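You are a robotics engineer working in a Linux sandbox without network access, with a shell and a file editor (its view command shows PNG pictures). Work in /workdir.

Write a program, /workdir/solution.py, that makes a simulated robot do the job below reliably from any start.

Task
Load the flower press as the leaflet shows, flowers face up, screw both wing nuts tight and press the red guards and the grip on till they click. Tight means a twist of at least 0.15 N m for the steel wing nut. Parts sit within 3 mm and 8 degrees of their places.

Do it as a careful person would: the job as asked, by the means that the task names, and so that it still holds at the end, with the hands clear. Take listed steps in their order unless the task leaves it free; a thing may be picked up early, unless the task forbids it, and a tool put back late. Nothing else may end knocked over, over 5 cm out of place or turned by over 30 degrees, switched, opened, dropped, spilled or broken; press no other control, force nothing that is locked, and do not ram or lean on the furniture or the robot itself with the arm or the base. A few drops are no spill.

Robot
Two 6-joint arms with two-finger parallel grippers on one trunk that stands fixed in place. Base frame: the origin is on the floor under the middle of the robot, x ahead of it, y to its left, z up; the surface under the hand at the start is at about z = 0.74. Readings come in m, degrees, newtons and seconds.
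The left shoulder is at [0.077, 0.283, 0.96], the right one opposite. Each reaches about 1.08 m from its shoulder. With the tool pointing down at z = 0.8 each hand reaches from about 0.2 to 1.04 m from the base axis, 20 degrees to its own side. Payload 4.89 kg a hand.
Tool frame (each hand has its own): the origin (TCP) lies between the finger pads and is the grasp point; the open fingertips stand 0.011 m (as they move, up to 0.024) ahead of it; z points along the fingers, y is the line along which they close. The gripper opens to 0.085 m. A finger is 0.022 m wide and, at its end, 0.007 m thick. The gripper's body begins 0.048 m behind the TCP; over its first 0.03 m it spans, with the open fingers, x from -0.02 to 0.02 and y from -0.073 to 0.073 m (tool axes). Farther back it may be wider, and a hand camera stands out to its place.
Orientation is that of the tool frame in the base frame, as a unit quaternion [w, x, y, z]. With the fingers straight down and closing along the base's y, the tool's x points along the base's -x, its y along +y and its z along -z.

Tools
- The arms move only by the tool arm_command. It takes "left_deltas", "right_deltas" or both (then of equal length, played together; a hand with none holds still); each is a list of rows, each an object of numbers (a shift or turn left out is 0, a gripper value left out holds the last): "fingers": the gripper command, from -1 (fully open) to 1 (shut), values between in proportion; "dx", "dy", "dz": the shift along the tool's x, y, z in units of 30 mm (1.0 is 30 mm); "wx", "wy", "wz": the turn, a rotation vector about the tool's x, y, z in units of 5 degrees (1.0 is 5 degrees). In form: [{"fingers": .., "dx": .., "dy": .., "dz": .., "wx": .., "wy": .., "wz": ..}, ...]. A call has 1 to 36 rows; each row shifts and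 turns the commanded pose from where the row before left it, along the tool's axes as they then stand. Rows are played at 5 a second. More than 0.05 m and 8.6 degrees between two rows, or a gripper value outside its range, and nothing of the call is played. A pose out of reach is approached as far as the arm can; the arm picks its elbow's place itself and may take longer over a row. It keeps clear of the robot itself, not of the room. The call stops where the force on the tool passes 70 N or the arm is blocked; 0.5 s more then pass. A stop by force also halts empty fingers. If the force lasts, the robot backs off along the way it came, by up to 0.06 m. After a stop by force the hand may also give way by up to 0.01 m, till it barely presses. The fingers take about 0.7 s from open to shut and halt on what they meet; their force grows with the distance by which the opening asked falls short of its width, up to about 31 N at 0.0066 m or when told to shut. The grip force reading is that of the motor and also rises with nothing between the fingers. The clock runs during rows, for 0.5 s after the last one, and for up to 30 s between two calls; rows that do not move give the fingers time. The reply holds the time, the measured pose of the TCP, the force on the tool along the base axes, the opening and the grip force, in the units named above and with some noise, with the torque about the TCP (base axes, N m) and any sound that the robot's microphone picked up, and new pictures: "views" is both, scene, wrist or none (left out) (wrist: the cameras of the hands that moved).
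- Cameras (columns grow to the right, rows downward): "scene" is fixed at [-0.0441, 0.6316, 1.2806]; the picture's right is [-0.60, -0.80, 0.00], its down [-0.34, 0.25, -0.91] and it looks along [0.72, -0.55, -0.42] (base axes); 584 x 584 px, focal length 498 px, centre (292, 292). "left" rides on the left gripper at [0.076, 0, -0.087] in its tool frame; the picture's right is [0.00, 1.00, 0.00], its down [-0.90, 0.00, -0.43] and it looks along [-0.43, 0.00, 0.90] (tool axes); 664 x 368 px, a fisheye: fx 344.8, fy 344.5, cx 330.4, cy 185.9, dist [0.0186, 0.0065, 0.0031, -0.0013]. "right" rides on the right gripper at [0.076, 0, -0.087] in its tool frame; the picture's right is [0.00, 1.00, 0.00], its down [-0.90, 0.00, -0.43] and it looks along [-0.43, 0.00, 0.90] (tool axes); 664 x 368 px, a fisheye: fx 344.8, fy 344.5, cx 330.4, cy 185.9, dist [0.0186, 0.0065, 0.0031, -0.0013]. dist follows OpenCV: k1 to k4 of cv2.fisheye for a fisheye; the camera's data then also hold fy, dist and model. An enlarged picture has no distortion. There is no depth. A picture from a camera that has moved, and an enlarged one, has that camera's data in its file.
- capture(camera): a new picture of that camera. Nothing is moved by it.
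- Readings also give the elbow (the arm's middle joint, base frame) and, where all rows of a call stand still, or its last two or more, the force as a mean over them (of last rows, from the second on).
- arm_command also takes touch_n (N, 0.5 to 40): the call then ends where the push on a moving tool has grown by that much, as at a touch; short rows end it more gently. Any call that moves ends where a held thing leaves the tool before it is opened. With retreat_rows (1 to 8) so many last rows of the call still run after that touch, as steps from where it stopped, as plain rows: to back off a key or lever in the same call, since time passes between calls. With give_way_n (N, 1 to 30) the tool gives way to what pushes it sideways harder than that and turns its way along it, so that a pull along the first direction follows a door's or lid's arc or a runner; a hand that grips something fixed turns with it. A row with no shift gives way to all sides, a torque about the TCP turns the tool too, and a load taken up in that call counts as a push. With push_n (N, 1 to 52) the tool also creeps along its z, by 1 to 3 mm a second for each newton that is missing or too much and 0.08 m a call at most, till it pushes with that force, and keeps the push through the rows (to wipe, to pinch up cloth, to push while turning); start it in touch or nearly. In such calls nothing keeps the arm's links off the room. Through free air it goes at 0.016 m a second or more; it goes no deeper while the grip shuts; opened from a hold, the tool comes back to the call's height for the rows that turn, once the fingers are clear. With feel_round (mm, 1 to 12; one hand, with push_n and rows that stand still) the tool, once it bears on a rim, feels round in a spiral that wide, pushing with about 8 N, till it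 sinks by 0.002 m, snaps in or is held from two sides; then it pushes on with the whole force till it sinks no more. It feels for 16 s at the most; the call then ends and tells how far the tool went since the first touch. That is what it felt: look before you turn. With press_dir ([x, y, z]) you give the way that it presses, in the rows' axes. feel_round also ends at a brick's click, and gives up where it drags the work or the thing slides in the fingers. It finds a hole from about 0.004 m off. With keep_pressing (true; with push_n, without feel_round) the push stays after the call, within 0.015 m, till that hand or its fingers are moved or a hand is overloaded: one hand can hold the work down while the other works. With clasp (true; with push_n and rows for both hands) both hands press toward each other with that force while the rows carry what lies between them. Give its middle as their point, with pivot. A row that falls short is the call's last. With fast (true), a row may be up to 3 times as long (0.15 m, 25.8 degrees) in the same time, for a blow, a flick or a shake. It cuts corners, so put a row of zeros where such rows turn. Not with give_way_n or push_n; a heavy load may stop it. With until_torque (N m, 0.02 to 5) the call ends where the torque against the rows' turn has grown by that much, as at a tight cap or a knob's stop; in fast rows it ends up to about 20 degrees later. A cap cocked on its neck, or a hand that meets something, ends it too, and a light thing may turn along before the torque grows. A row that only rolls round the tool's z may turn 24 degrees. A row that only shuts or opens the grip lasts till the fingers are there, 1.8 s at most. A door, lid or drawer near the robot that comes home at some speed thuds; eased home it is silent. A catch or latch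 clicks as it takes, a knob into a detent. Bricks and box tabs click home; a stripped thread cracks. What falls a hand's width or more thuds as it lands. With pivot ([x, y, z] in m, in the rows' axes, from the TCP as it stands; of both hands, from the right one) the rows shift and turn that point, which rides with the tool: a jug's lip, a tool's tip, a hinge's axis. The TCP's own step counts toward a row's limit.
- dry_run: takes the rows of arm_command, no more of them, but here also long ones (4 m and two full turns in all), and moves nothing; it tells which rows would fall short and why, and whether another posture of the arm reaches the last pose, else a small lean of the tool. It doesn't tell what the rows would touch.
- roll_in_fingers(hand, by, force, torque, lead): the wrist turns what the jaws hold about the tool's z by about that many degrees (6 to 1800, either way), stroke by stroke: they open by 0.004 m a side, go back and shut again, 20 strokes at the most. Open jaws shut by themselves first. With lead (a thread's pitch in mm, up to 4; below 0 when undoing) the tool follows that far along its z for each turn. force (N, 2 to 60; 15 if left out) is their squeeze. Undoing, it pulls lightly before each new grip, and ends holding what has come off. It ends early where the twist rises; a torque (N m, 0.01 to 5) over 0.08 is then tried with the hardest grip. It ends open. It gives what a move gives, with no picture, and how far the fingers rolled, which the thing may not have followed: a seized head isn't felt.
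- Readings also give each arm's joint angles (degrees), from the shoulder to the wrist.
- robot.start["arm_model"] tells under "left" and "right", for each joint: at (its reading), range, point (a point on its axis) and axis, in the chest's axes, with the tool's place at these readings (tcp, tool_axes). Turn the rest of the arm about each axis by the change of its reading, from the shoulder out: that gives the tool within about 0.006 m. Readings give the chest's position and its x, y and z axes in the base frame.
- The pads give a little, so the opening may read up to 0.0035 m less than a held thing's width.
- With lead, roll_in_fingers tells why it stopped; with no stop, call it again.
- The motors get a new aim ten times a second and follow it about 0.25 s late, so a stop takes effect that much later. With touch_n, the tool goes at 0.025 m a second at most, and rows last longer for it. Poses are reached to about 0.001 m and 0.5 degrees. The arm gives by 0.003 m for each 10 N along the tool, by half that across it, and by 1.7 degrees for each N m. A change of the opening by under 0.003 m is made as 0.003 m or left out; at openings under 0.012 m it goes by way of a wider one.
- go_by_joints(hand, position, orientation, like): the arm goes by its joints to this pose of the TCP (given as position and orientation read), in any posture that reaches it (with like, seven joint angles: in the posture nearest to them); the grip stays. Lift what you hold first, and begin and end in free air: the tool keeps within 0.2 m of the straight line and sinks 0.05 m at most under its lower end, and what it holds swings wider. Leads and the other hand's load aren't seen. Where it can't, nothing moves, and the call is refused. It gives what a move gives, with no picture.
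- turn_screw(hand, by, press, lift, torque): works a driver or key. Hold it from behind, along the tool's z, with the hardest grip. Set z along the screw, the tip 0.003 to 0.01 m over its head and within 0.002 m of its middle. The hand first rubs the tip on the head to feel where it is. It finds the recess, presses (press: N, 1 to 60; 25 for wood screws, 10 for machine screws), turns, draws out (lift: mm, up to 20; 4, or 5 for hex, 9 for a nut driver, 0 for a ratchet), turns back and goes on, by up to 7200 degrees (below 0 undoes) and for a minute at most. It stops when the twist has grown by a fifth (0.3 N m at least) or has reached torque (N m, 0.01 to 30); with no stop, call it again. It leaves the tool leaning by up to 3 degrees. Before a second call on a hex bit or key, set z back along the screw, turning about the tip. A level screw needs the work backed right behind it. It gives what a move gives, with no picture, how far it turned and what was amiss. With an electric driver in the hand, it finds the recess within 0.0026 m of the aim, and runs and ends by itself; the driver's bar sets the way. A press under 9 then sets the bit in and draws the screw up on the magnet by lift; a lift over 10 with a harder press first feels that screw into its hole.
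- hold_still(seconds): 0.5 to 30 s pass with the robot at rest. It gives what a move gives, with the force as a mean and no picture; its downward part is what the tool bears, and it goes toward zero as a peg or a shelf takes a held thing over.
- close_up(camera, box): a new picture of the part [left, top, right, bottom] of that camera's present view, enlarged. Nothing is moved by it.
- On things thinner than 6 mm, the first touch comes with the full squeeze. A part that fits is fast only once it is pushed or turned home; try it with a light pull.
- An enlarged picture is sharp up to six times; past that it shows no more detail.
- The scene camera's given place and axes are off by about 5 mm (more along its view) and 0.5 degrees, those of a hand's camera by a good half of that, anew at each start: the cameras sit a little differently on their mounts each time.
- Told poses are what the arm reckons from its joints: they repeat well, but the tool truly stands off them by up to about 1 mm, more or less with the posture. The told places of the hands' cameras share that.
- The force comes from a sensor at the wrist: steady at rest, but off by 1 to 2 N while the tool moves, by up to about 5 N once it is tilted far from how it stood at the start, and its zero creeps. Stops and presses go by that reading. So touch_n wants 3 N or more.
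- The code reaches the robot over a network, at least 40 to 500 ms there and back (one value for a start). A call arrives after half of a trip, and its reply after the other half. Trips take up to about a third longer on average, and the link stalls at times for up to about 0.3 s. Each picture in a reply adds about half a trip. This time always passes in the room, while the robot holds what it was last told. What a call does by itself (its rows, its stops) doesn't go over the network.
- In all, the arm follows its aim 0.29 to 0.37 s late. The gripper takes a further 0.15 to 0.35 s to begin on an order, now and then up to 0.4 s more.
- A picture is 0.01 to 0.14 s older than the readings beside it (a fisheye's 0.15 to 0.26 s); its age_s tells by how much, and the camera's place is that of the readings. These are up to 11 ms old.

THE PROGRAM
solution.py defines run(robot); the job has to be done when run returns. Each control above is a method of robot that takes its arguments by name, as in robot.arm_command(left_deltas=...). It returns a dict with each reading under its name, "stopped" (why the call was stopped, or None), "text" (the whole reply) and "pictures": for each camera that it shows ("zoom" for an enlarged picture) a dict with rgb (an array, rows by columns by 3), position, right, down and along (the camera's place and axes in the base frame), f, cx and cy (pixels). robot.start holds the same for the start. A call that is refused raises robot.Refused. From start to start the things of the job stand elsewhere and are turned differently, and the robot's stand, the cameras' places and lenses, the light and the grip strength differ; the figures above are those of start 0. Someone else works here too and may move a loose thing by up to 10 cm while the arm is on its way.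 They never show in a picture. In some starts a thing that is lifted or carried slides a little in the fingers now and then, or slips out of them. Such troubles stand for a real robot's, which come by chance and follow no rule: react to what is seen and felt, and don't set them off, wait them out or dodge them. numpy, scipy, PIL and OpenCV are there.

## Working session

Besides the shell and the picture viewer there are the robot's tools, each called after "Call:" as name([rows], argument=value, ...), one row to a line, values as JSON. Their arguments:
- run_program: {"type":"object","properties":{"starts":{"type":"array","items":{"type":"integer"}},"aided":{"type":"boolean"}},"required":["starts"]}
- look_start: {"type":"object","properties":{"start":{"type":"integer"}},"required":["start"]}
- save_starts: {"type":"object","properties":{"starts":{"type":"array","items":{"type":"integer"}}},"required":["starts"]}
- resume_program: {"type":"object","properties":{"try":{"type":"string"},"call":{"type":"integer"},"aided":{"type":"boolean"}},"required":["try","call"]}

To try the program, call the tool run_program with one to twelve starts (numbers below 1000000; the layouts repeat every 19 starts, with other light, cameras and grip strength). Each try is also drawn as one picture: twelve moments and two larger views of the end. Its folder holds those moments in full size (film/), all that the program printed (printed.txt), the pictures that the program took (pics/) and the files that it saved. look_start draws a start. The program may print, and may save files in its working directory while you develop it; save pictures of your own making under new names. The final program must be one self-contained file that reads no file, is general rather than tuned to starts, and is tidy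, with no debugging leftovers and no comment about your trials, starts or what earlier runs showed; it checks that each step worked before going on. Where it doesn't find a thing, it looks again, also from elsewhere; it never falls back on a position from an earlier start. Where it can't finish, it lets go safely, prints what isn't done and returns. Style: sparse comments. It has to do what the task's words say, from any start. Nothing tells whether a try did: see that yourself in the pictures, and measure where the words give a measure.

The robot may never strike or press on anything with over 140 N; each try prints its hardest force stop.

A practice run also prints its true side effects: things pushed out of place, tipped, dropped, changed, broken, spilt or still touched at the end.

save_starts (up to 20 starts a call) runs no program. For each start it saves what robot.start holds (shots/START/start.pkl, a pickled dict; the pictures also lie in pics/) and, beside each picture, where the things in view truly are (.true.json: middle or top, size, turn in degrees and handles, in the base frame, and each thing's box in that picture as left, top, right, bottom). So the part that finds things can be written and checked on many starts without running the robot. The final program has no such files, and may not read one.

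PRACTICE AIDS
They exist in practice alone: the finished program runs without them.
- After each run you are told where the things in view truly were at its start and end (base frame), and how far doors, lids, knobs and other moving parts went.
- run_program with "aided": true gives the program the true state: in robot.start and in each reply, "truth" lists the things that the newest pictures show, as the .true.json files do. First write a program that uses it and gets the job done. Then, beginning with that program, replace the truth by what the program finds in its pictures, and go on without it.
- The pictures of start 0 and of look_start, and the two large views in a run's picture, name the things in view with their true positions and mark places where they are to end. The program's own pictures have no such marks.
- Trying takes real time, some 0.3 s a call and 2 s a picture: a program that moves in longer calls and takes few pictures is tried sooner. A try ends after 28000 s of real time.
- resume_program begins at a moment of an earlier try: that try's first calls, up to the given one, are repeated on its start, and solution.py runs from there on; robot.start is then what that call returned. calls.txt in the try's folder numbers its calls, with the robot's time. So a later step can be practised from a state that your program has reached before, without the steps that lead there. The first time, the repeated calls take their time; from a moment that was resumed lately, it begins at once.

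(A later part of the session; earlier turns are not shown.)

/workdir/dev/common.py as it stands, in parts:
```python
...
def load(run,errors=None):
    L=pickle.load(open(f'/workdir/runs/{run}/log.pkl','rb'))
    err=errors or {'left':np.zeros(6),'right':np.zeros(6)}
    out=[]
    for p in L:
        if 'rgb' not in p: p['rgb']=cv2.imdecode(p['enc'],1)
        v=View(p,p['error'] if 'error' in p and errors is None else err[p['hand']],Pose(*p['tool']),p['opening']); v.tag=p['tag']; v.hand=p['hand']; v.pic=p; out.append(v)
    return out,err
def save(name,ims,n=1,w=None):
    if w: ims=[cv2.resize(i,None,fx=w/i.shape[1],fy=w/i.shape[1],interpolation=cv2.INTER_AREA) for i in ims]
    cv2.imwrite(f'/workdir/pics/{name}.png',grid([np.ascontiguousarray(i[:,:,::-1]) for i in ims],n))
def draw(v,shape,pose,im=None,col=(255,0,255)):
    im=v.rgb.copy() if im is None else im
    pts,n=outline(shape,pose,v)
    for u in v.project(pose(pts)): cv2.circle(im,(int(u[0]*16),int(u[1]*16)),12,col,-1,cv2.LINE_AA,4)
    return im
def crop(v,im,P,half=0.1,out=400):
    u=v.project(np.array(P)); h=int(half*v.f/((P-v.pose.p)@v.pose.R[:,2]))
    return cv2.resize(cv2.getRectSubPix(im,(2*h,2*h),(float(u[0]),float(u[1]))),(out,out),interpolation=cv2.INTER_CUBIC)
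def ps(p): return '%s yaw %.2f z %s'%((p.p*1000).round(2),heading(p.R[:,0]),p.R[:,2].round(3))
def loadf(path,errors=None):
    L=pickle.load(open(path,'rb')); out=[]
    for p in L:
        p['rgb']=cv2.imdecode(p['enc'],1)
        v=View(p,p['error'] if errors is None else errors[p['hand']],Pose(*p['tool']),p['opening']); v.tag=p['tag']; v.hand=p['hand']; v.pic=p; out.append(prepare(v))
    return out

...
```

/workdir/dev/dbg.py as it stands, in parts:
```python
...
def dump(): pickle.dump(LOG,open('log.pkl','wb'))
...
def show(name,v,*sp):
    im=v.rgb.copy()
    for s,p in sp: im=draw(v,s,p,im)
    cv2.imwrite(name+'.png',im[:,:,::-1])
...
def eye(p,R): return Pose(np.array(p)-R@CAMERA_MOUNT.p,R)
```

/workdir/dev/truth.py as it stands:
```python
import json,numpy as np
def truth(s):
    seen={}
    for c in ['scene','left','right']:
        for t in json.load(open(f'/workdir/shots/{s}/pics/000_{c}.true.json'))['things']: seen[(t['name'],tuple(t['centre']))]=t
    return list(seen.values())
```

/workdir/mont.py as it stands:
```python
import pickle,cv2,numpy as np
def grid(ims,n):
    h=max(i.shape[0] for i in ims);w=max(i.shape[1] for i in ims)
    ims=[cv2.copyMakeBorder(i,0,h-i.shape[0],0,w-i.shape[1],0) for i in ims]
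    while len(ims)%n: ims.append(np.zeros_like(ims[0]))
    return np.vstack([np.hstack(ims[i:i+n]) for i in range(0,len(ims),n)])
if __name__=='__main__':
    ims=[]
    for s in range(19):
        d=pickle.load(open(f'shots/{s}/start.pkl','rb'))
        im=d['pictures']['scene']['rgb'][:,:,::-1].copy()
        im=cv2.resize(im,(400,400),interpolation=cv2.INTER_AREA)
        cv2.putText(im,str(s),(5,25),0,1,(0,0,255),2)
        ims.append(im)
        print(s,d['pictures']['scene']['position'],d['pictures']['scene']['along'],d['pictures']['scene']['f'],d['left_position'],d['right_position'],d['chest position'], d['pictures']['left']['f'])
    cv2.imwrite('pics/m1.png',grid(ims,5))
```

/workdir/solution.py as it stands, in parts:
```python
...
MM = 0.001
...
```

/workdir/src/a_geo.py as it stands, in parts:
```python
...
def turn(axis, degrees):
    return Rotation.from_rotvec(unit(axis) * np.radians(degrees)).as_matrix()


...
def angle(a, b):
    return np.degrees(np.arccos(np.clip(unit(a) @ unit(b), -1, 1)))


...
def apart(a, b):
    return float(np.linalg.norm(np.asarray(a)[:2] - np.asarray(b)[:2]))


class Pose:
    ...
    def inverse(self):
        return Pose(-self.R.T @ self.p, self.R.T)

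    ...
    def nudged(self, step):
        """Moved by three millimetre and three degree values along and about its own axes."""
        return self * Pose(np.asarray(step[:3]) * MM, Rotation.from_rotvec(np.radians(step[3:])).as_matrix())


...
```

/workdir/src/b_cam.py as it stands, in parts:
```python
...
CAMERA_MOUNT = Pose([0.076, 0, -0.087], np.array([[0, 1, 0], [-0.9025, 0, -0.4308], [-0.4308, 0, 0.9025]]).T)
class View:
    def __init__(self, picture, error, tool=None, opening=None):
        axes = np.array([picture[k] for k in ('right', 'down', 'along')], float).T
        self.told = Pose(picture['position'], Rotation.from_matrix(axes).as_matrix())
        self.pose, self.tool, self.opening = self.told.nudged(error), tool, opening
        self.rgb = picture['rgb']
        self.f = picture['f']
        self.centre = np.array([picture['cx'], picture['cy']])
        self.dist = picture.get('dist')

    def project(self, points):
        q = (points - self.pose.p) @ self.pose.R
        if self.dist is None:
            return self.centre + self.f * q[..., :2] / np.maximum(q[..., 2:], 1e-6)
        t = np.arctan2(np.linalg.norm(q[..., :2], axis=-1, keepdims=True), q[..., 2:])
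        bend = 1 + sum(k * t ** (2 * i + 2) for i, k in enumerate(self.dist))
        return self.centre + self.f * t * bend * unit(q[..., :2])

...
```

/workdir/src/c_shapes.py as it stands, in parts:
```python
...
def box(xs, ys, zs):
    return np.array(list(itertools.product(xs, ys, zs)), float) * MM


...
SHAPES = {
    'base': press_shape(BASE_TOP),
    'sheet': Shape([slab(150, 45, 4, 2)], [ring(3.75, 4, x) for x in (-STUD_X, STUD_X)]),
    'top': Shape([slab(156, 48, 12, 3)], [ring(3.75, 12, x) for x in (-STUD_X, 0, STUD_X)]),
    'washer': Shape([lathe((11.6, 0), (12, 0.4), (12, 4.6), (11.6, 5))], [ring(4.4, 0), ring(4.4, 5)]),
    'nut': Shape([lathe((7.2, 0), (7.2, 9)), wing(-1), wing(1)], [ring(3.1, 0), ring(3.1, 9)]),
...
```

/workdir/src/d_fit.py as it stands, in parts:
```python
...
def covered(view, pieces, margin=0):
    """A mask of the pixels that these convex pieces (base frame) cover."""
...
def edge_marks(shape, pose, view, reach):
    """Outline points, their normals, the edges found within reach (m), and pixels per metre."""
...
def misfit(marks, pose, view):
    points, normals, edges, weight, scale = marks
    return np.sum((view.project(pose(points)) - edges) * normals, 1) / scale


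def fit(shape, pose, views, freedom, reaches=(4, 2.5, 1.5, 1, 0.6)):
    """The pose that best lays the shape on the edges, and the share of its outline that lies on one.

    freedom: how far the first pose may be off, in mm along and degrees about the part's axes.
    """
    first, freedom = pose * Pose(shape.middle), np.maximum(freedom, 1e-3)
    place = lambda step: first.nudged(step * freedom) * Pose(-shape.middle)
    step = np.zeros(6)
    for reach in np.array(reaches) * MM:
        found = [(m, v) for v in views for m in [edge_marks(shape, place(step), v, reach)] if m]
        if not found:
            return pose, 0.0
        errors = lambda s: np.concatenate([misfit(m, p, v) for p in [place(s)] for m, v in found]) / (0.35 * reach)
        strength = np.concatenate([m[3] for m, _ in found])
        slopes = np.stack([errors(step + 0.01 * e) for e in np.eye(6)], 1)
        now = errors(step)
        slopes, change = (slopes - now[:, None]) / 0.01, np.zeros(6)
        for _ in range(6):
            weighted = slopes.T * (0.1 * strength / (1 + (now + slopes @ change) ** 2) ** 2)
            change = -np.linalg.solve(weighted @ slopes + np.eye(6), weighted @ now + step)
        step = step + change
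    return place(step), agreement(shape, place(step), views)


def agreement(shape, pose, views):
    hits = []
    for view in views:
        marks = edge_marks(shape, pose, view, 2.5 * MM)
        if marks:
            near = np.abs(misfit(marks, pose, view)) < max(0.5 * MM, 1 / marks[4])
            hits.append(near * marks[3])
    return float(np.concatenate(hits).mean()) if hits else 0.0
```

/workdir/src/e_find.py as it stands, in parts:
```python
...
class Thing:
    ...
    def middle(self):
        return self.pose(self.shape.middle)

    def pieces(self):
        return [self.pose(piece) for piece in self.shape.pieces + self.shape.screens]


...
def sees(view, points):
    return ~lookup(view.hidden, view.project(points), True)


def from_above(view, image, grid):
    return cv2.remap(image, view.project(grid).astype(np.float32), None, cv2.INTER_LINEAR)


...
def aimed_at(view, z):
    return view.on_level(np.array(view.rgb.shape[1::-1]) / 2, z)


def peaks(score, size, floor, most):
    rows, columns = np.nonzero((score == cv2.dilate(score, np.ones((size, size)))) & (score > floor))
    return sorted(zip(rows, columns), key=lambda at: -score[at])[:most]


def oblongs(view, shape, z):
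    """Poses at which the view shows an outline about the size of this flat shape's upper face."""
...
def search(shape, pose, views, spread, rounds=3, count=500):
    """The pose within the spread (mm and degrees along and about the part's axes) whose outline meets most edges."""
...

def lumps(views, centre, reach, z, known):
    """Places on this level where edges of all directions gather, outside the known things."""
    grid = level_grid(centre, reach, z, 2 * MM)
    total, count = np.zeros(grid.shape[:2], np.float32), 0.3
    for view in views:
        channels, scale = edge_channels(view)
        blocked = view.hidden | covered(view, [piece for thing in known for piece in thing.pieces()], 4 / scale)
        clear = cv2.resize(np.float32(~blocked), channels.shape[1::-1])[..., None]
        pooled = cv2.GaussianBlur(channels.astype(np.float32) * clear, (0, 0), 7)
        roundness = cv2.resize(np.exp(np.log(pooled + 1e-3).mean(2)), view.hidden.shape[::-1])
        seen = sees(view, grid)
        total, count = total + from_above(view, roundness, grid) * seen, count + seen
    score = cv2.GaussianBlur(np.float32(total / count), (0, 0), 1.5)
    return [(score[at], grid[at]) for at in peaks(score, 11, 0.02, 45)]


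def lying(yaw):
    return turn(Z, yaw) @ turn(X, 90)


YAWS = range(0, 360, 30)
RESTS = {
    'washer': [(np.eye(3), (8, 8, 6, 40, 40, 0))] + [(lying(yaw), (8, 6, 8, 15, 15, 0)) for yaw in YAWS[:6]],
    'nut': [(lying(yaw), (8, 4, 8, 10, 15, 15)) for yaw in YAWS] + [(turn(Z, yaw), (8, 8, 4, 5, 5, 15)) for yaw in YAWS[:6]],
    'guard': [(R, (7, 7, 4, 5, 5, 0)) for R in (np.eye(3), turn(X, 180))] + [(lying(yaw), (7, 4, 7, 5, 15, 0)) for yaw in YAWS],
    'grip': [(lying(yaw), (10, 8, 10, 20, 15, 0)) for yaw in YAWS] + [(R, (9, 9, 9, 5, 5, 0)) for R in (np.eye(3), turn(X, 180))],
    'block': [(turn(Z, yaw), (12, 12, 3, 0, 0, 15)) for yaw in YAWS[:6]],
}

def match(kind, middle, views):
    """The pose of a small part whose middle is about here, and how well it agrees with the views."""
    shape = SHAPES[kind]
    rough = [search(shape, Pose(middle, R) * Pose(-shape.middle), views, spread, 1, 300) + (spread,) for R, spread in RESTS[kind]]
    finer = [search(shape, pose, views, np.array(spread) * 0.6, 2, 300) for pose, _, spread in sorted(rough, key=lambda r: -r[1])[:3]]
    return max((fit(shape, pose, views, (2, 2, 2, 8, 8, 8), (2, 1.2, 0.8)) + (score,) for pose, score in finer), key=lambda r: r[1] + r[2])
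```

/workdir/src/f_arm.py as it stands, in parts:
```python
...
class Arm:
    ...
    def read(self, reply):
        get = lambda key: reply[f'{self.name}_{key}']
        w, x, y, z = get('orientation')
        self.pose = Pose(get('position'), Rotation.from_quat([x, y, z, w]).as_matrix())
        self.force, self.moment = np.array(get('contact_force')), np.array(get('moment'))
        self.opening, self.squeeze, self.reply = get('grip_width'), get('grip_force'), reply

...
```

View /workdir/pics/a.png

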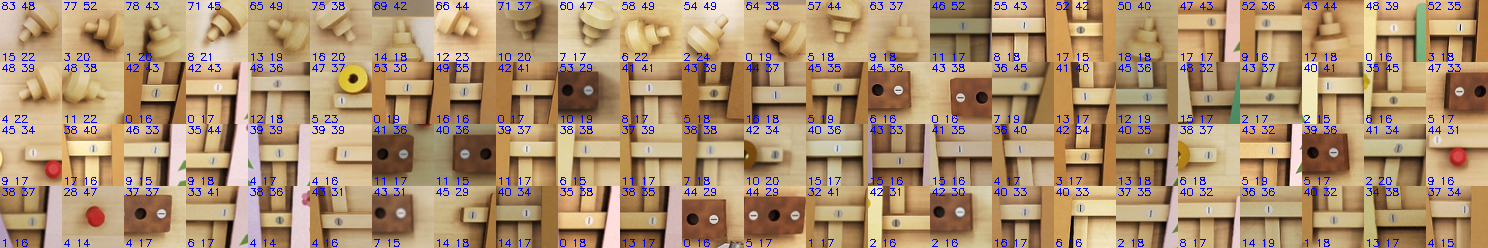

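```bash
cd /workdir && python3 - <<'E'
p='/workdir/src/b_cam.py'; s=open(p).read()
s=s.replace("""        self.pose, self.tool, self.opening = self.told.nudged(error), tool, opening
""","""        self.tool, self.opening, self.error = tool, opening, error
        self.correct()
""").replace("""    def project(self""","""    def correct(self):
        self.pose = self.told.nudged(self.error)

    def project(self""")
open(p,'w').write(s)
p='/workdir/src/d_fit.py'; s=open(p).read()
a=s.index("def fit("); b=s.index("def agreement(")
s=s[:a]+'''def improve(errors, strength, step):
    """One robust Gauss-Newton step; the unknowns are in units of how far they may be off."""
    slopes = np.stack([errors(step + 0.01 * e) for e in np.eye(len(step))], 1)
    now = errors(step)
    slopes, change = (slopes - now[:, None]) / 0.01, np.zeros(len(step))
    for _ in range(6):
        weighted = slopes.T * (0.1 * strength / (1 + (now + slopes @ change) ** 2) ** 2)
        change = -np.linalg.solve(weighted @ slopes + np.eye(len(step)), weighted @ now + step)
    return step + change


def fit(shape, pose, views, freedom, reaches=(4, 2.5, 1.5, 1, 0.6)):
    """The pose that best lays the shape on the edges, and the share of its outline that lies on one.

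    freedom: how far the first pose may be off, in mm along and degrees about the part's axes.
    """
    first, step = pose * Pose(shape.middle), np.zeros(6)
    place = lambda step: first.nudged(step * freedom) * Pose(-shape.middle)
    for reach in np.array(reaches) * MM:
        found = [(m, v) for v in views for m in [edge_marks(shape, place(step), v, reach)] if m]
        if not found:
            return pose, 0.0
        errors = lambda s: np.concatenate([misfit(m, p, v) for p in [place(s)] for m, v in found]) / (0.35 * reach)
        step = improve(errors, np.concatenate([m[3] for m, _ in found]), step)
    return place(step), agreement(shape, place(step), views)


def calibrate(things, views):
    """Finds how one hand's camera truly sits, together with the poses of these things."""
    first = [thing.pose for thing in things]
    step = np.zeros(6 + 6 * len(things))

    def apply(step):
        views[0].error[:] = step[:6] * (3, 3, 6, 0.5, 0.5, 0.5)
        for view in views:
            view.correct()
        for thing, pose, own in zip(things, first, step[6:].reshape(-1, 6)):
            thing.pose = pose.nudged(8 * own)

    for reach in np.array((5, 4, 3, 2, 1.2, 0.8, 0.6)) * MM:
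        found = [(m, t, v) for t in things for v in views for m in [edge_marks(t.shape, t.pose, v, reach)] if m]
        errors = lambda s: apply(s) or np.concatenate([misfit(m, t.pose, v) for m, t, v in found]) / (0.35 * reach)
        step = improve(errors, np.concatenate([m[3] for m, _, _ in found]), step)
        apply(step)
    return np.mean([agreement(thing.shape, thing.pose, views) for thing in things])


'''+s[b:]
open(p,'w').write(s)

p='/workdir/src/e_find.py'; s=open(p).read()
s=s.replace("(lying(yaw), (10, 8, 10, 20, 15, 0)) for yaw in YAWS] + [(R, (9, 9, 9, 5, 5, 0))","(lying(yaw), (12, 5, 14, 15, 15, 0)) for yaw in YAWS] + [(R, (12, 12, 6, 5, 5, 0))")
s=s.replace("    'block': [(turn(Z, yaw), (12, 12, 3, 0, 0, 15)) for yaw in YAWS[:6]],\n","")
s+='''

def tint(rgb):
    """Log red over green, log blue over green, and log green."""
    logs = np.log(rgb.astype(np.float32) + 8)
    return np.stack([logs[..., 0] - logs[..., 1], logs[..., 2] - logs[..., 1], logs[..., 1]], -1)


def wood(view):
    tints = tint(view.rgb[::6, ::6][~view.hidden[::6, ::6]])
    likely = tints[(np.abs(tints[:, 0] - 0.17) < 0.15) & (np.abs(tints[:, 1] + 0.35) < 0.2)]
    return np.median(np.vstack([likely] + [(0.12, -0.28, 5.2)] * 100), 0)


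FLOWERS = {'pink': (-0.21, -0.69, -0.55), 'yellow': (-0.14, -0.25, -1.39),
           'blue': (-1.35, -1.01, -0.48), 'purple': (-0.85, -1.2, -0.58)}


def flower_on(sheet, views):
    """The colour of the flower on a sheet's upper face and the end that it points to, or None."""
    points = box(range(-46, 47), range(-16, 17), (4,))
    along, marks = [], []
    for view in views:
        seen = points[sees(view, sheet.pose(points))]
        if len(seen) > len(points) / 3:
            logs = np.log(from_above(view, view.rgb, sheet.pose(seen)[None])[0].astype(float) + 8)
            along.append(seen[:, 0])
            marks.append(logs - np.median(logs[logs.sum(1) >= np.median(logs.sum(1))], 0))
    if not marks:
        return None
    along, marks = np.concatenate(along), np.vstack(marks)
    leaves = (marks[:, 1] - np.maximum(marks[:, 0], marks[:, 2]) > 0.12) & (marks[:, 1] < -0.15)
    petals = (marks.min(1) < -0.4) & ~leaves & (np.ptp(marks, axis=1) > 0.25)
    if min(leaves.mean(), petals.mean()) < 0.015:
        return None
    colour = np.median(marks[petals], 0)
    return min(FLOWERS, key=lambda name: angle(colour, FLOWERS[name])), np.sign(along[petals].mean() - along[leaves].mean())


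def identify(thing, views):
    """Whether the thing has the colours of its kind. A sheet gets its name, and its x toward the flower."""
    tints = []
    for view in views:
        inside = covered(view, [thing.pose(piece) for piece in thing.shape.pieces]) & ~view.hidden
        inside = cv2.erode(inside.view(np.uint8), np.ones((3, 3))) > 0
        if inside.sum() > 20:
            tints.append(np.median(tint(view.rgb[inside][::3]), 0) - wood(view))
    if not tints:
        return False
    red, blue, light = np.median(tints, 0)
    bluest, yellowest = np.max(tints, 0)[1], np.min(tints, 0)[1]
    thing.tint = np.array(tints)
    if thing.kind == 'sheet':
        flower = flower_on(thing, views) if red > -0.33 else None
        if flower:
            thing.name, end = flower
            thing.pose = thing.pose * Pose(R=turn(Z, 90 - 90 * end))
            return True
        thing.name = 'divider' if red > 0.04 and yellowest < -0.12 else 'blank'
        return red > -0.33 and light > -0.65
    return {'base': red > 0.15 and light < -0.55, 'top': red < -0.33, 'guard': red > 0.55,
            'nut': red < 0.04 and bluest > 0.1, 'washer': -0.15 < red < 0.55 and yellowest < -0.6,
            'grip': abs(red) < 0.17 and -0.4 < blue < 0.05}[thing.kind]


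def showing(views, points, most=4):
    shares = [(sees(view, points).mean() / (1 + np.linalg.norm(view.pose.p - points.mean(0))), view) for view in views]
    return [view for share, view in sorted(shares, key=lambda s: -s[0])[:most] if share > 0.3]


def distinct(things):
    kept = []
    for thing in sorted(things, key=lambda thing: -thing.quality):
        same = lambda other: np.linalg.norm(other.middle - thing.middle) < 0.4 * min(thing.shape.size[0], 0.055) + 0.004
        if not any(map(same, kept)):
            kept.append(thing)
    return kept


def find_boards(kind, views, levels=(0.012,)):
    """The base, the top or the sheets that these views show."""
    shape, guesses = SHAPES[kind], []
    height = np.ptp(shape.pieces[0][:, 2])
    for view, level in itertools.product(views, levels):
        guesses += [Thing(kind, pose, quality=score) for score, pose in oblongs(view, shape, TABLE + level + height / 3)]
    things = []
    for thing in distinct(guesses):
        seeing = showing(views, thing.pose(shape.pieces[0]))
        if seeing and identify(thing, seeing[:1]):
            pose, score = search(shape, thing.pose, seeing, (6, 6, 4, 1, 1, 3) if kind == 'base' else (8, 5, 10, 22, 10, 3))
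            thing.pose, thing.quality = fit(shape, pose, seeing, (3, 3, 3, 5, 3, 2), (2.5, 1.5, 1))
            thing.score = score
            if score > 0.5 and identify(thing, seeing):
                things.append(thing)
    return distinct(things)


def find_small(kinds, views, spots):
    things = []
    for spot, kind in itertools.product(spots, kinds):
        seeing = showing(views, spot + box((-15, 15), (-15, 15), (0,)), 3)
        if seeing:
            pose, quality, score = match(kind, spot + Z * 0.005 * (kind == 'grip'), seeing)
            thing = Thing(kind, pose, quality=quality)
            thing.score = score
            if quality > 0.35 and identify(thing, seeing):
                things.append(thing)
    return distinct(things)
'''
s=s.replace("""def lumps(views, centre, reach, z, known):""","""def lumps(views, centre, reach, z, known, allowed):""").replace("np.float32(total / count), (0, 0), 1.5)","np.float32(total / count), (0, 0), 1.5) * allowed(grid)").replace("return [(score[at], grid[at]) for at in peaks(score, 11, 0.02, 45)]","return [grid[at] for at in peaks(score, 11, 0.11, 40)]")
open(p,'w').write(s)
E
cat > dev/t10.py <<'E'
exec(open('/workdir/dev/common.py').read())
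import multiprocessing as mp
cv2.setNumThreads(1); np.set_printoptions(precision=2,suppress=True,linewidth=200)
def job(s):
    err={'left':np.zeros(6),'right':np.zeros(6)}
    A=loadf(f'/workdir/data/{s}.pkl',err); V=[v for v in A if v.tag=='survey']; T=truth(s); t0=time.time()
    sheets=find_boards('sheet',V); t1=time.time(); qs=[]
    for h in err:
        C=[v for v in A if v.hand==h]; c=aimed_at(C[-1],.75)
        qs.append(calibrate(sorted([t for t in sheets if t.name!='blank'],key=lambda t:apart(t.middle,c))[:3],C))
    t2=time.time()
    boards=find_boards('sheet',V)+find_boards('top',V)+find_boards('base',V); t3=time.time()
    front=np.median([k.middle[0] for k in boards])-.23
    spots=lumps(V,[.75,0],.64,.749,boards,lambda g:(g[...,0]>front)&(g[...,0]<front+.4))
    small=find_small(list(RESTS),V,spots); t4=time.time(); out=[]
    for th in boards+small:
        t=min(T,key=lambda t:apart(t['centre'],th.middle)); ok=apart(t['centre'],th.middle)<.012
        v=showing(V,th.middle[None]+box((-15,15),(-15,15),(0,)))[0]
        out.append(dict(s=s,kind=th.kind,name=th.name,q=th.quality,e=th.score,lab=t['name'] if ok else '',d=(th.middle-t['centre'])*1000,tilt=(angle(th.pose.R[:,2],Z),t['tilt']),tint=th.tint,mid=th.middle,R=th.pose.R,im=crop(v,draw(v,th.shape,th.pose),th.middle,.03 if th in small else .09,62)))
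    print(s,np.round(qs,2),err['left'],err['right'],len(spots),np.diff([t0,t1,t2,t3,t4]).round(),flush=True)
    return out,err
if __name__=='__main__':
    O=mp.Pool(2).map(job,range(19),1); pickle.dump(O,open('/workdir/data/all.pkl','wb'))
E
export OMP_NUM_THREADS=1 OPENBLAS_NUM_THREADS=1; time python3 dev/t10.py
```

```text
1 [0.75 0.8 ] [ 0.23  0.99  2.06 -0.02 -0.17 -0.3 ] [ 1.74 -3.21 -3.01  0.14 -0.16  0.19] 16 [ 9.  1. 17.  7.]
0 [0.76 0.89] [-1.81 -0.18  4.96  0.18 -0.1  -0.14] [-1.21  0.59 -3.49 -0.32  0.14  0.05] 19 [ 9.  1. 18.  9.]
2 [0.82 0.67] [0.69 1.93 2.75 0.09 0.15 0.12] [-0.19 -0.98  0.88 -0.53  0.01 -0.32] 22 [10.  1. 20. 11.]
3 [0.76 0.86] [ 0.94 -2.72 -2.08 -0.09  0.01 -0.08] [-2.05 -0.7  -5.19 -0.08  0.12  0.35] 23 [10.  1. 21. 10.]
4 [0.77 0.77] [ 0.48 -1.    0.15  0.34  0.26 -0.18] [-0.53 -0.87  0.01 -0.18 -0.11  0.06] 24 [11.  1. 19. 10.]
5 [0.75 0.73] [-0.49 -0.02  0.94 -0.01 -0.03  0.37] [ 3.06 -0.9  -1.07  0.01 -0.02 -0.  ] 27 [11.  1. 19. 11.]
6 [0.83 0.9 ] [ 1.85 -3.55 -0.28 -0.16 -0.05 -0.19] [ 1.1  -0.15  0.39 -0.03  0.11 -0.29] 28 [10.  1. 21. 14.]
7 [0.73 0.92] [ 3.29  2.59 -0.71  0.12  0.26  0.27] [-1.42 -1.74  1.65  0.03  0.15 -0.3 ] 22 [10.  1. 20. 11.]
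9 [0.78 0.9 ] [-0.83  1.45 -0.4   0.01 -0.2  -0.25] [ 1.21  0.84 -9.04 -0.31 -0.13  0.12] 18 [12.  1. 21.  9.]
8 [0.8  0.92] [-1.98  2.54 -0.39  0.14  0.31  0.15] [-2.07 -1.62 -0.44  0.04  0.11  0.14] 23 [12.  2. 22. 11.]
10 [0.76 0.79] [ 1.97 -0.29 -0.68 -0.04  0.09 -0.12] [ 1.17 -1.41  1.47  0.13  0.22 -0.11] 21 [11.  1. 20. 10.]
11 [0.75 0.94] [-0.39 -0.61 -3.   -0.12 -0.15 -0.36] [ 1.22  3.   -0.9  -0.16  0.35 -0.09] 22 [11.  1. 21. 11.]
12 [0.79 0.93] [ 1.33 -2.28  4.27 -0.15 -0.09 -0.05] [-0.88 -1.18 -2.85 -0.29  0.19  0.22] 22 [10.  1. 20. 11.]
13 [0.75 0.72] [ 1.9  -0.72 -1.15  0.09  0.14 -0.38] [-1.54  0.57 -0.81 -0.27  0.1   0.03] 20 [11.  1. 20. 10.]
14 [0.71 0.87] [-1.16 -1.54  5.54 -0.1  -0.28  0.14] [ 2.35  2.5   1.08 -0.3  -0.28  0.22] 21 [11.  1. 21. 10.]
15 [0.77 0.93] [ 0.58 -1.87 -3.16 -0.26  0.07  0.14] [ 1.91 -0.95 -5.29 -0.11 -0.13 -0.01] 22 [11.  1. 19.  9.]
16 [0.83 0.51] [ 0.71 -1.39  3.68 -0.05 -0.19 -0.04] [ 0.8   0.4   4.18 -0.4   0.16 -0.  ] 27 [11.  1. 17. 10.]
17 [0.76 0.91] [-1.17  0.57  0.37 -0.03  0.08  0.23] [-0.82 -1.06  6.18  0.34 -0.04 -0.08] 21 [10.  1. 17.  9.]
18 [0.79 0.8 ] [-2.69 -0.77  6.13  0.15 -0.14  0.3 ] [ 0.15 -3.    0.43  0.03 -0.01  0.04] 20 [11.  1. 18.  8.]
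real	6m55.516s
user	13m3.845s
sys	0m3.475s
```

```bash
cd /workdir && cat > dev/t11.py <<'E'
exec(open('/workdir/dev/common.py').read())
from collections import Counter
np.set_printoptions(precision=2,suppress=True,linewidth=200)
O=pickle.load(open('/workdir/data/all.pkl','rb')); ims=[]
want=Counter(divider=5,pink=1,yellow=1,blue=1,purple=1,top=1,base=1,washer=2,nut=2,guard=2,grip=1)
for s,(o,err) in enumerate(O):
    c=Counter(d['name'] for d in o); B=[d for d in o if d['lab'] and d['kind']=='sheet']
    print(s,'missing',dict(want-c),'extra',dict(c-want),'dL',np.mean([d['d'] for d in B if d['mid'][1]>0],0).round(1),'dR',np.mean([d['d'] for d in B if d['mid'][1]<0],0).round(1),'back',[d['name'] for d in o if d['name'] in FLOWERS and d['R'][0,0]<0])
A=[d for o,_ in O for d in o]
for k in want:
    P=[d for d in A if d['name']==k and d['lab']]
    if P: print(k,len(P),'q',np.percentile([d['q'] for d in P],[0,10,50]),'e',np.percentile([d['e'] for d in P],[0,10,50]),'|d|',np.percentile([np.linalg.norm(d['d']) for d in P],[50,90,100]),'tilt',np.percentile([abs(np.subtract(*d['tilt'])) for d in P],[50,90,100]),Counter(d['lab'][-7:] for d in P))
for d in sorted([d for d in A if not d['lab']],key=lambda d:(d['name'],-d['q'])):
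    im=d['im'].copy(); cv2.putText(im,'%d %d'%(d['q']*100,d['e']*100),(1,9),0,.35,(0,0,255),1); cv2.putText(im,'%d %s'%(d['s'],d['name'][:4]),(1,60),0,.35,(0,0,255),1); ims.append(im)
print(len(ims)); save('a',ims[:192],24)
E
python3 dev/t11.py
```

```text
0 missing {} extra {'blue': 1, 'blank': 3, 'grip': 9, 'nut': 1} dL [-0.3 -1.3 -1.8] dR [-0.6 -1.1  0.3] back []
1 missing {} extra {'divider': 1, 'yellow': 1, 'grip': 4} dL [-0.1 -0.2 -0.3] dR [ 0.7 -0.9  0.3] back []
2 missing {} extra {'purple': 1, 'blue': 1, 'nut': 1, 'grip': 9} dL [ 1.9 -0.7 -0.7] dR [ 1.2 -0.9  0.7] back []
3 missing {} extra {'blank': 1, 'grip': 12} dL [ 0.5 -0.3 -0.2] dR [ 0.9 -1.2  0.7] back []
4 missing {} extra {'divider': 1, 'pink': 1, 'blue': 1, 'nut': 2, 'grip': 9} dL [0.6 0.2 0. ] dR [ 1.  -0.1 -0.7] back []
5 missing {'washer': 1} extra {'yellow': 1, 'blank': 1, 'top': 1, 'nut': 4, 'grip': 10} dL [0.1 0.2 1.4] dR [1.2 0.1 0.5] back []
6 missing {} extra {'purple': 1, 'pink': 1, 'nut': 1, 'grip': 17} dL [ 0.2 -0.5 -0.2] dR [ 0.2 -1.7  0.1] back ['pink']
7 missing {} extra {'purple': 1, 'grip': 9} dL [-1.3 -0.5  0.5] dR [0.1 0.2 0.1] back []
8 missing {} extra {'yellow': 1, 'blank': 1, 'grip': 7, 'nut': 2} dL [-0.8 -0.9 -1.2] dR [-0.9 -0.9  1. ] back []
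9 missing {} extra {'yellow': 1, 'divider': 1, 'blue': 1, 'blank': 3, 'grip': 4} dL [-0.1 -0.8  0.4] dR [ 0.2 -1.6  0.3] back []
10 missing {'blue': 1} extra {'yellow': 1, 'top': 1, 'grip': 9, 'nut': 3} dL [ 0.5 -0.4  0.1] dR [ 0.9 -1.7  0. ] back ['yellow']
11 missing {} extra {'blank': 3, 'nut': 2, 'grip': 9} dL [-0.7 -0.3  1.5] dR [-0.2  1.   0.7] back []
12 missing {} extra {'blue': 1, 'blank': 1, 'nut': 4, 'grip': 7} dL [-0.9 -0.7 -0.4] dR [-1.1 -1.1  0.4] back []
13 missing {} extra {'yellow': 1, 'blank': 2, 'nut': 1, 'grip': 9} dL [ 0.7 -0.6 -0.4] dR [ 0.8 -1.2  2.1] back []
14 missing {} extra {'blank': 2, 'nut': 1, 'grip': 8} dL [-0.5 -0.9 -0.4] dR [ 0.1 -0.1  1.2] back []
15 missing {} extra {'yellow': 1, 'blank': 1, 'nut': 3, 'grip': 7} dL [-0.4 -0.4 -0.4] dR [-0.1 -1.7  0.3] back []
16 missing {} extra {'nut': 3, 'grip': 5} dL [ 0.   0.7 -0.6] dR [-3.4  3.1  0.3] back []
17 missing {} extra {'blank': 1, 'nut': 1, 'grip': 8} dL [-0.6  1.   0.2] dR [-0.6  1.8  0.3] back []
18 missing {} extra {'grip': 6, 'nut': 1} dL [-0.6  0.7  0.1] dR [-0.4  0.9  0.7] back []
divider 95 q [0.56 0.7  0.83] e [0.56 0.72 0.76] |d| [1.32 2.33 6.42] tilt [ 1.39  4.65 12.12] Counter({'divider': 95})
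pink 19 q [0.87 0.89 0.92] e [0.81 0.82 0.84] |d| [1.69 2.32 4.37] tilt [0.44 0.87 1.21] Counter({'blotter': 19})
yellow 19 q [0.75 0.82 0.92] e [0.79 0.8  0.82] |d| [1.56 2.24 4.77] tilt [0.53 2.63 4.87] Counter({'blotter': 19})
blue 18 q [0.81 0.85 0.9 ] e [0.84 0.84 0.86] |d| [1.51 2.24 4.84] tilt [0.39 1.23 3.13] Counter({'blotter': 18})
purple 19 q [0.89 0.95 0.98] e [0.78 0.83 0.84] |d| [1.97 2.42 4.54] tilt [0.75 2.27 3.97] Counter({'blotter': 19})
top 20 q [0.34 0.74 0.88] e [0.65 0.8  0.85] |d| [1.85 3.34 5.83] tilt [0.78 2.35 6.77] Counter({'ess top': 19, 'blotter': 1})
base 19 q [0.54 0.68 0.8 ] e [0.71 0.8  0.82] |d| [1.39 2.39 5.59] tilt [0.19 0.38 0.48] Counter({'ss base': 19})
washer 37 q [0.48 0.62 0.75] e [0.49 0.76 0.81] |d| [1.27 2.9  8.64] tilt [  6.25  20.52 112.17] Counter({' washer': 37})
nut 38 q [0.62 0.66 0.76] e [0.58 0.63 0.69] |d| [1.56 3.45 5.6 ] tilt [ 1.76  5.16 13.  ] Counter({'ing nut': 38})
guard 19 q [0.61 0.64 0.75] e [0.67 0.67 0.72] |d| [1.8  3.26 6.81] tilt [  1.86 174.12 176.2 ] Counter({'d guard': 19})
266
```

View /workdir/pics/a.png

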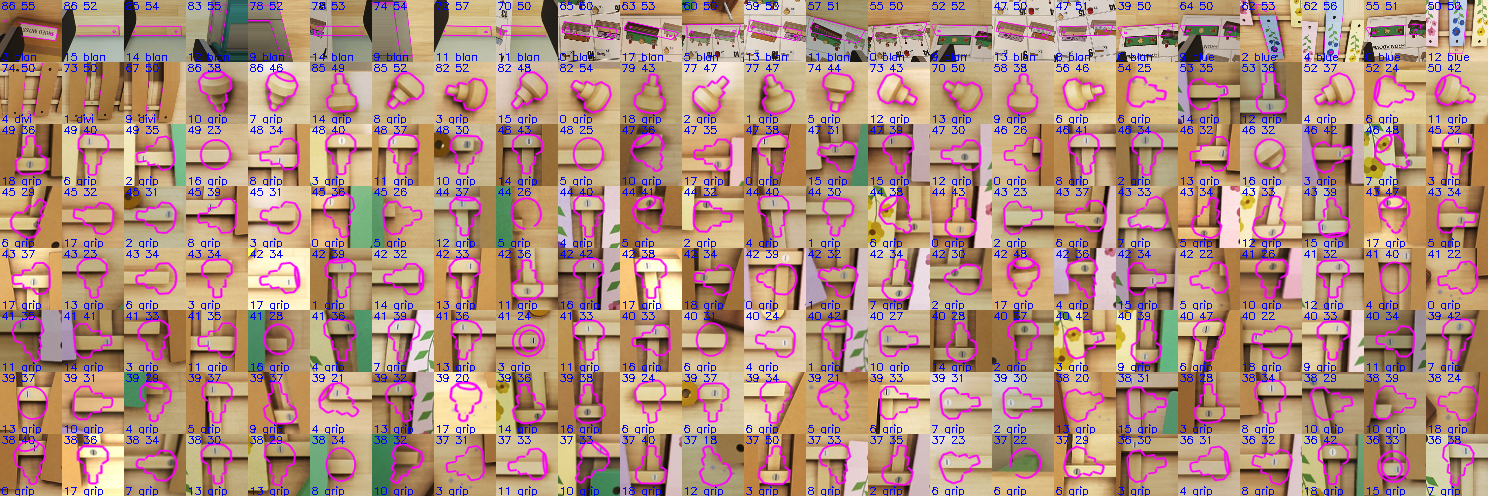

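```bash
cd /workdir && cat > dev/t12.py <<'E'
exec(open('/workdir/dev/common.py').read())
np.set_printoptions(precision=2,suppress=True,linewidth=200)
O=pickle.load(open('/workdir/data/all.pkl','rb')); ims=[]
o,err=O[10]
for d in o:
    if d['name'] in FLOWERS: print(d['name'],d['mid'],d['q'],d['e'],d['lab'],d['R'][:,2]); ims.append(cv2.resize(d['im'],(250,250)))
err={'left':np.zeros(6),'right':np.zeros(6)}
A=loadf('/workdir/data/16.pkl',err); C=[v for v in A if v.hand=='right']; V=[v for v in C if v.tag=='survey']
S=find_boards('sheet',V); c=aimed_at(C[-1],.75); S=sorted(S,key=lambda t:apart(t.middle,c))[:3]
for t in S: print(t.name,ps(t.pose),t.quality,t.score)
print(calibrate(S,C),err['right'])
for t in S: print(t.name,ps(t.pose),[round(agreement(t.shape,t.pose,[v]),2) for v in C])
for v in C[6:]:
    im=v.rgb.copy()
    for t in S: im=draw(v,t.shape,t.pose,im)
    ims.append(cv2.resize(im,(250,250),interpolation=cv2.INTER_AREA))
save('a',ims,6)
E
python3 dev/t12.py
```

```text
yellow [ 0.84 -0.12  0.75] 0.9608391523361206 0.8449107142857143 flower blotter [0.   0.02 1.  ]
purple [ 0.89 -0.37  0.75] 0.9526717662811279 0.8464074337121212 flower blotter [-0.05 -0.31  0.95]
pink [ 0.83 -0.26  0.75] 0.872863233089447 0.8506294145976028 flower blotter [-0.   -0.01  1.  ]
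yellow [ 0.79 -0.26  0.75] 0.689292311668396 0.5396211172944756  [-0.   -0.01  1.  ]
blue [ 699.72 -276.94  754.38] yaw 1.96 z [0.01 0.   1.  ] 0.8694208264350891 0.8422243010323003
yellow [ 722.23 -210.98  754.54] yaw -1.02 z [ 0.02 -0.05  1.  ] 0.8475750684738159 0.793312651286193
pink [ 716.61 -364.23  753.07] yaw -1.11 z [ 0.01 -0.    1.  ] 0.9347496032714844 0.8326629638671875
0.514841211093709 [ 0.8   0.4   4.18 -0.4   0.16 -0.  ]
blue [ 703.66 -275.02  750.47] yaw 1.91 z [ 0. -0.  1.] [0.86, 0.96, 0.96, 0.82, 0.71, 0.88, 1.0, 0.04, 0.37, 0.04, 0.89, 0.11, 0.16, 0.13]
yellow [ 726.58 -209.16  751.08] yaw -0.89 z [ 0.   -0.1   0.99] [0.37, 0.46, 0.64, 0.85, 0.83, 0.85, 0.6, 0.06, 0.61, 0.12, 0.53, 0.7, 0.4, 0.09]
pink [ 720.33 -362.43  749.68] yaw -1.18 z [ 0.   -0.01  1.  ] [0.97, 1.0, 1.0, 0.0, 0.82, 0.95, 0.69, 0.38, 0.59, 0.43, 0.89, 0.11, 0.15, 0.11]
```

View /workdir/pics/a.png

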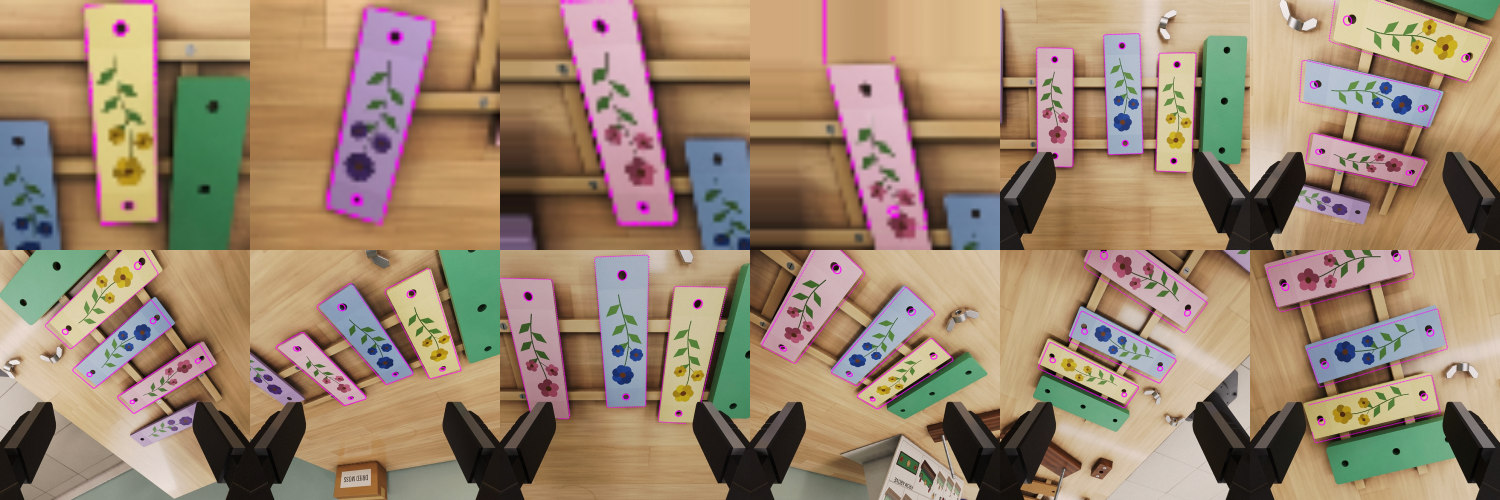

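```bash
cd /workdir && cat runs/*/printed.txt | grep -oiE "(stopped|heard|felt|sank|feel)[^|'\"]{0,110}" | sed -E 's/[0-9.-]+/N/g' | sort | uniq -c | sort -rn | head -24; cat runs/036_start1/printed.txt | cut -c1-420 | sed -n 4,7p; cat > dev/t13.py <<'E'
exec(open('/workdir/dev/common.py').read())
for f in ('data/3.pkl','runs/014_start1/log.pkl'):
  L=pickle.load(open(f,'rb'))
  for h in ('left','right'):
    d=np.array([Pose(*p['tool']).inverse()(p['position'])*1000 for p in L if p['hand']==h]); print(h,d.mean(0).round(2),d.std(0).round(2),abs(d-d.mean(0)).max(0).round(2))
st=pickle.load(open('shots/3/start.pkl','rb')); print(st['pictures']['left']['position'],st['pictures']['left']['right'],st['left_position'],st['left_orientation'])
print([(j['range']) for j in st['arm_model']['left']['joints']] if 'joints' in st['arm_model']['left'] else st['arm_model']['left'])
print([(j['point'],j['axis']) for j in st['arm_model']['left']['joints']],st['arm_model']['left']['tcp'])
print([ (s,pickle.load(open(f'shots/{s}/start.pkl','rb'))['chest position']) for s in (0,5,9,14)])
E
python3 dev/t13.py
```

```text
      6 stopped in row N (right hand): the force on the tool changed by as much as was asked; the commanded pose now lies on 
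      4 stopped in row N (left hand): the torque grew by the amount asked; th N [N, N]
      4 stopped in row N (left hand): the force on the tool changed by as much as was asked; the commanded pose now lies on 
      3 stopped in row N (right hand): the torque grew by the amount asked; the commanded pose is now the measured one
      3 stopped in row N (left hand): the torque grew by the amount N [N, N]
      3 stopped in row N (left hand): the held thing left the tool; the commanded pose is now the measured one
      3 stopped in row N (left hand): the force on the tool changed by as much as was asked; the commanded pose now lies on t
      3 stopped
      3 heard: snap
      2 stopped in row N (right hand): the held thing left the tool; the commanded pose is now the measured one
      2 stopped in row N (right hand): the force on the tool changed by as much as was asked; the 
      2 stopped in row N (left hand): the held thing left the tool; the commanded pose is now the measured one [
      1 stopped in row N (right hand): the torque grew by the amount asked; the commanded pose is
      1 stopped in row N (right hand): the held thing left the tool; the commanded pose is now the measured one [
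      1 stopped in row N (right hand): the force on the tool changed by as much as was asked; the commanded pose now lies on
      1 stopped in row N (right hand): it sank and bears again, or is held from two sides; the commanded pose is now the meas
      1 stopped in row N (right hand): it sank and bears again, or is held from two sides; the com
      1 stopped in row N (right hand)
      1 stopped in row N (left hand): the torque grew by the amount asked; the commanded pose is 
      1 stopped in row N (left hand): the torque grew by the amount [N, N]
      1 stopped in row N (left hand): the torque grew by the amount  N [N, N]
      1 stopped in row N (left hand): the held thing left the tool;  [N, N]
      1 stopped in row N (left hand): the force on the tool changed by as much as was asked; the c
      1 feel [ N  N N] yaw N z [N N  N   ] [N  N  N] [
0.0281
None
(np.float64(0.6228288205677283), np.float64(-50.18299369837115), np.float64(10.445370264135695))
None
left [ 7.574e+01  2.000e-02 -8.639e+01] [0.57 0.41 0.24] [1.45 0.92 0.5 ]
right [ 75.44  -0.2  -87.1 ] [0.76 0.88 0.41] [1.51 1.73 0.74]
left [ 76.73  -0.37 -86.43] [0.23 0.24 0.07] [0.57 0.48 0.14]
right [ 77.28  -0.28 -86.87] [0.22 0.37 0.29] [0.43 0.61 0.53]
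[0.5838 0.3064 1.1499] [7.e-04 1.e+00 8.e-04] [0.6598, 0.3074, 1.0635] [-0.001, 0.001, 1.0, 0.0]
{'at': [-2.06, 14.87, 0.0, 84.69, 99.5, 90.0, -2.09], 'range': [[-170.0, 170.0], [-95.0, 112.0], [0.0, 0.0], [2.0, 164.0], [-66.0, 273.0], [-170.0, 170.0], [-175.0, 175.0]], 'point': [[0.06, 0.42, 0.0], [0.065, 0.2821, 0.0], [0.065, 0.2821, 0.0], [0.1693, 0.4169, 0.4108], [0.5556, 0.4308, 0.3457], [0.5601, 0.3039, 0.3457], [0.66, 0.3075, 0.2456]], 'axis': [[0.0, 0.0, -1.0], [-0.036, 0.9994, 0.0], [0.0, 0.0, 0.0], [-0.036, 0.9994, 0.0], [0.036, -0.9994, 0.0], [0.9994, 0.036, -0.001], [0.0011, 0.0, 1.0]], 'slides': [False, False, False, False, False, False, False], 'tcp': [0.6598, 0.3075, 0.1035], 'tool_axes': [[-1.0, 0.0005, 0.0011], [0.0005, 1.0, 0.0], [-0.0011, 0.0, -1.0]]}Traceback (most recent call last):
  File "/workdir/dev/t13.py", line 8, in <module>
    print([(j['point'],j['axis']) for j in st['arm_model']['left']['joints']],st['arm_model']['left']['tcp'])
                                           ~~~~~~~~~~~~~~~~~~~~~~~^^^^^^^^^^
KeyError: 'joints'
```

```bash
cd /workdir && cat > dev/t13.py <<'E'
exec(open('/workdir/dev/common.py').read())
np.set_printoptions(precision=2,suppress=True,linewidth=200)
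L=pickle.load(open('data/3.pkl','rb'))
for p in L:
    if p['hand']!='right': continue
    T=Pose(*p['tool']); C=np.array([p[k] for k in ('right','down','along')]).T
    print(p['tag'],T.p.round(3),(T.inverse()(p['position'])-CAMERA_MOUNT.p)*1000,(p['position']-T(CAMERA_MOUNT.p))*1000,np.degrees(Rotation.from_matrix((T.R@CAMERA_MOUNT.R).T@C).as_rotvec()))
for s in (0,3,5,9,14):
    st=pickle.load(open(f'shots/{s}/start.pkl','rb')); print(st['chest position'],st['chest axes'][0],[(np.array(st[h+'_position'])-st['pictures'][h]['position'])*1000 for h in ('left','right')])
E
python3 dev/t13.py; head -c 1200 runs/037_start22/calls.txt; grep -h -m2 "commanded pose now lies" runs/*/printed.txt | head -3 | cut -c1-600
```

```text
survey [ 0.62 -0.42  1.  ] [-0.89 -0.22 -0.49] [ 0.98 -0.22  0.24] [-0.06 -0.11 -0.06]
survey [ 0.75 -0.42  1.  ] [-0.66 -0.65 -0.48] [ 0.74 -0.65  0.33] [ 0.02 -0.15 -0.16]
survey [ 0.84 -0.42  1.02] [-0.92 -0.19  0.57] [ 0.98 -0.18 -0.47] [-0.06 -0.11 -0.09]
survey [ 0.84 -0.12  1.02] [-1.51 -1.09  0.27] [ 1.53 -1.08 -0.1 ] [ 0.09 -0.11 -0.08]
survey [ 0.75 -0.12  1.  ] [-1.25  0.08 -0.23] [ 1.27  0.08 -0.03] [ 0.08 -0.13 -0.14]
survey [ 0.62 -0.12  1.  ] [-1.05 -0.11 -0.44] [ 1.13 -0.11  0.16] [ 0.12 -0.11 -0.1 ]
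calib [ 0.73 -0.31  0.89] [-0.49 -0.03 -0.8 ] [ 0.75 -0.03  0.56] [-0.02 -0.13 -0.11]
calib [ 0.68 -0.32  0.88] [-0.38  1.53 -0.28] [1.58 0.03 0.28] [-0.09 -0.07 -0.12]
calib [ 0.69 -0.3   0.93] [ 0.95  1.16 -0.33] [1.52 0.   0.24] [-0.14  0.1   0.02]
calib [ 0.62 -0.29  0.89] [-1.17  0.77  0.64] [ 1.53  0.01 -0.15] [-0.05 -0.2  -0.12]
calib [ 0.69 -0.31  0.86] [-1.15 -0.05  0.1 ] [ 1.15 -0.05 -0.1 ] [ 0.07 -0.22 -0.08]
calib [ 0.63 -0.35  0.9 ] [-0.71 -1.06  0.32] [ 1.28 -0.31 -0.06] [ 0.12 -0.05 -0.09]
calib [ 0.69 -0.34  0.93] [ 0.95 -1.31 -0.3 ] [ 1.62 -0.19  0.22] [0.21 0.12 0.12]
calib [ 0.69 -0.27  0.87] [ 0.36 -1.58 -0.02] [ 1.44 -0.74  0.12] [ 0.12  0.04 -0.11]
[-0.0002, -0.0, 0.96] [1.0, -0.0004, 0.0] [array([ 77. ,   0.4, -86.6]), array([ 77.6,   0.1, -86.7])]
[-0.0, -0.0002, 0.9599] [1.0, -0.0004, 0.0] [array([ 76. ,   1. , -86.4]), array([ 77. ,   0.9, -86.8])]
[-0.0, 0.0001, 0.9601] [1.0, -0.0004, 0.0] [array([ 76.1,   0.1, -86.3]), array([ 76. ,   0.7, -86.8])]
[0.0001, -0.0, 0.96] [1.0, 0.0, 0.0] [array([ 75.9,  -0.8, -86.2]), array([ 75.2,  -0.5, -87.2])]
[-0.0002, -0.0001, 0.9599] [1.0, -0.0004, 0.0] [array([ 75.9,   0.6, -86.2]), array([ 76.5,   1.4, -87. ])]
1 2.8 s arm_command
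2 4.6 s arm_command
3 4.9 s close_up
4 6.9 s arm_command
5 7.2 s close_up
6 9.1 s arm_command
7 9.3 s close_up
8 12.2 s arm_command
9 12.5 s close_up
10 14.4 s arm_command
11 14.7 s close_up
12 16.8 s arm_command
13 17.0 s close_up
14 19.5 s arm_command
15 19.8 s close_up
16 23.3 s arm_command
17 23.5 s close_up
18 26.2 s arm_command
19 26.5 s close_up
20 30.4 s arm_command
21 30.7 s close_up
22 33.1 s arm_command
23 33.4 s close_up
24 35.9 s arm_command
25 36.2 s close_up
26 39.7 s arm_command
27 39.9 s close_up
28 42.6 s arm_command
29 42.9 s close_up
30 46.4 s arm_command
31 48.5 s arm_command
32 48.8 s close_up
33 50.9 s arm_command
34 51.1 s close_up
35 53.0 s arm_command
36 53.2 s close_up
37 56.2 s arm_command
38 56.4 s close_up
39 58.3 s arm_command
40 58.6 s close_up
41 60.7 s arm_command
42 61.0 s close_up
43 63.7 s arm_command
44 63.9 s close_up
45 67.4 s arm_command
46 67.7 s close_up
47 70.4 s arm_command
48 70.7 s close_up
49 74.6 s arm_command
50 74.9 s close_up
51 77.4 s arm_command
52 77.7 s close_up
53 80.2 s arm_command
54 80.4 s close_up
55 83.9 s arm_command
56 84.1 s close_up
57 86.8 s arm_command
58 87.1 s close_up
59 90.6 s arm_command
stopped in row 9 (left hand): the force on the tool changed by as much as was asked; the commanded pose now lies on the row's line, as far along as the tool got
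seat t 31.1 p [810.7  14.8 778.4] z [0.    0.002] yaw -12.4 F [-0.2  0.3  1.3] M [-0.03  0.03  0.01] w 0.0446 18.8 stopped in row 9 (left hand): the force on the tool changed by as much as was asked; the commanded pose now lies on the row's line, as far along as the tool got
thread t 81.5 p [807.4  15.7 861.5] z [ 0.004 -0.002] yaw -12.3 F [ 0.   0.1 -0.2] M [-0.01 -0.01  0.  ] w 0.0446 18.2 stopped in row 5 (left hand): the force on the tool changed by as much as was asked; the commanded pose now lies on the row's line, as far along as the tool got
```

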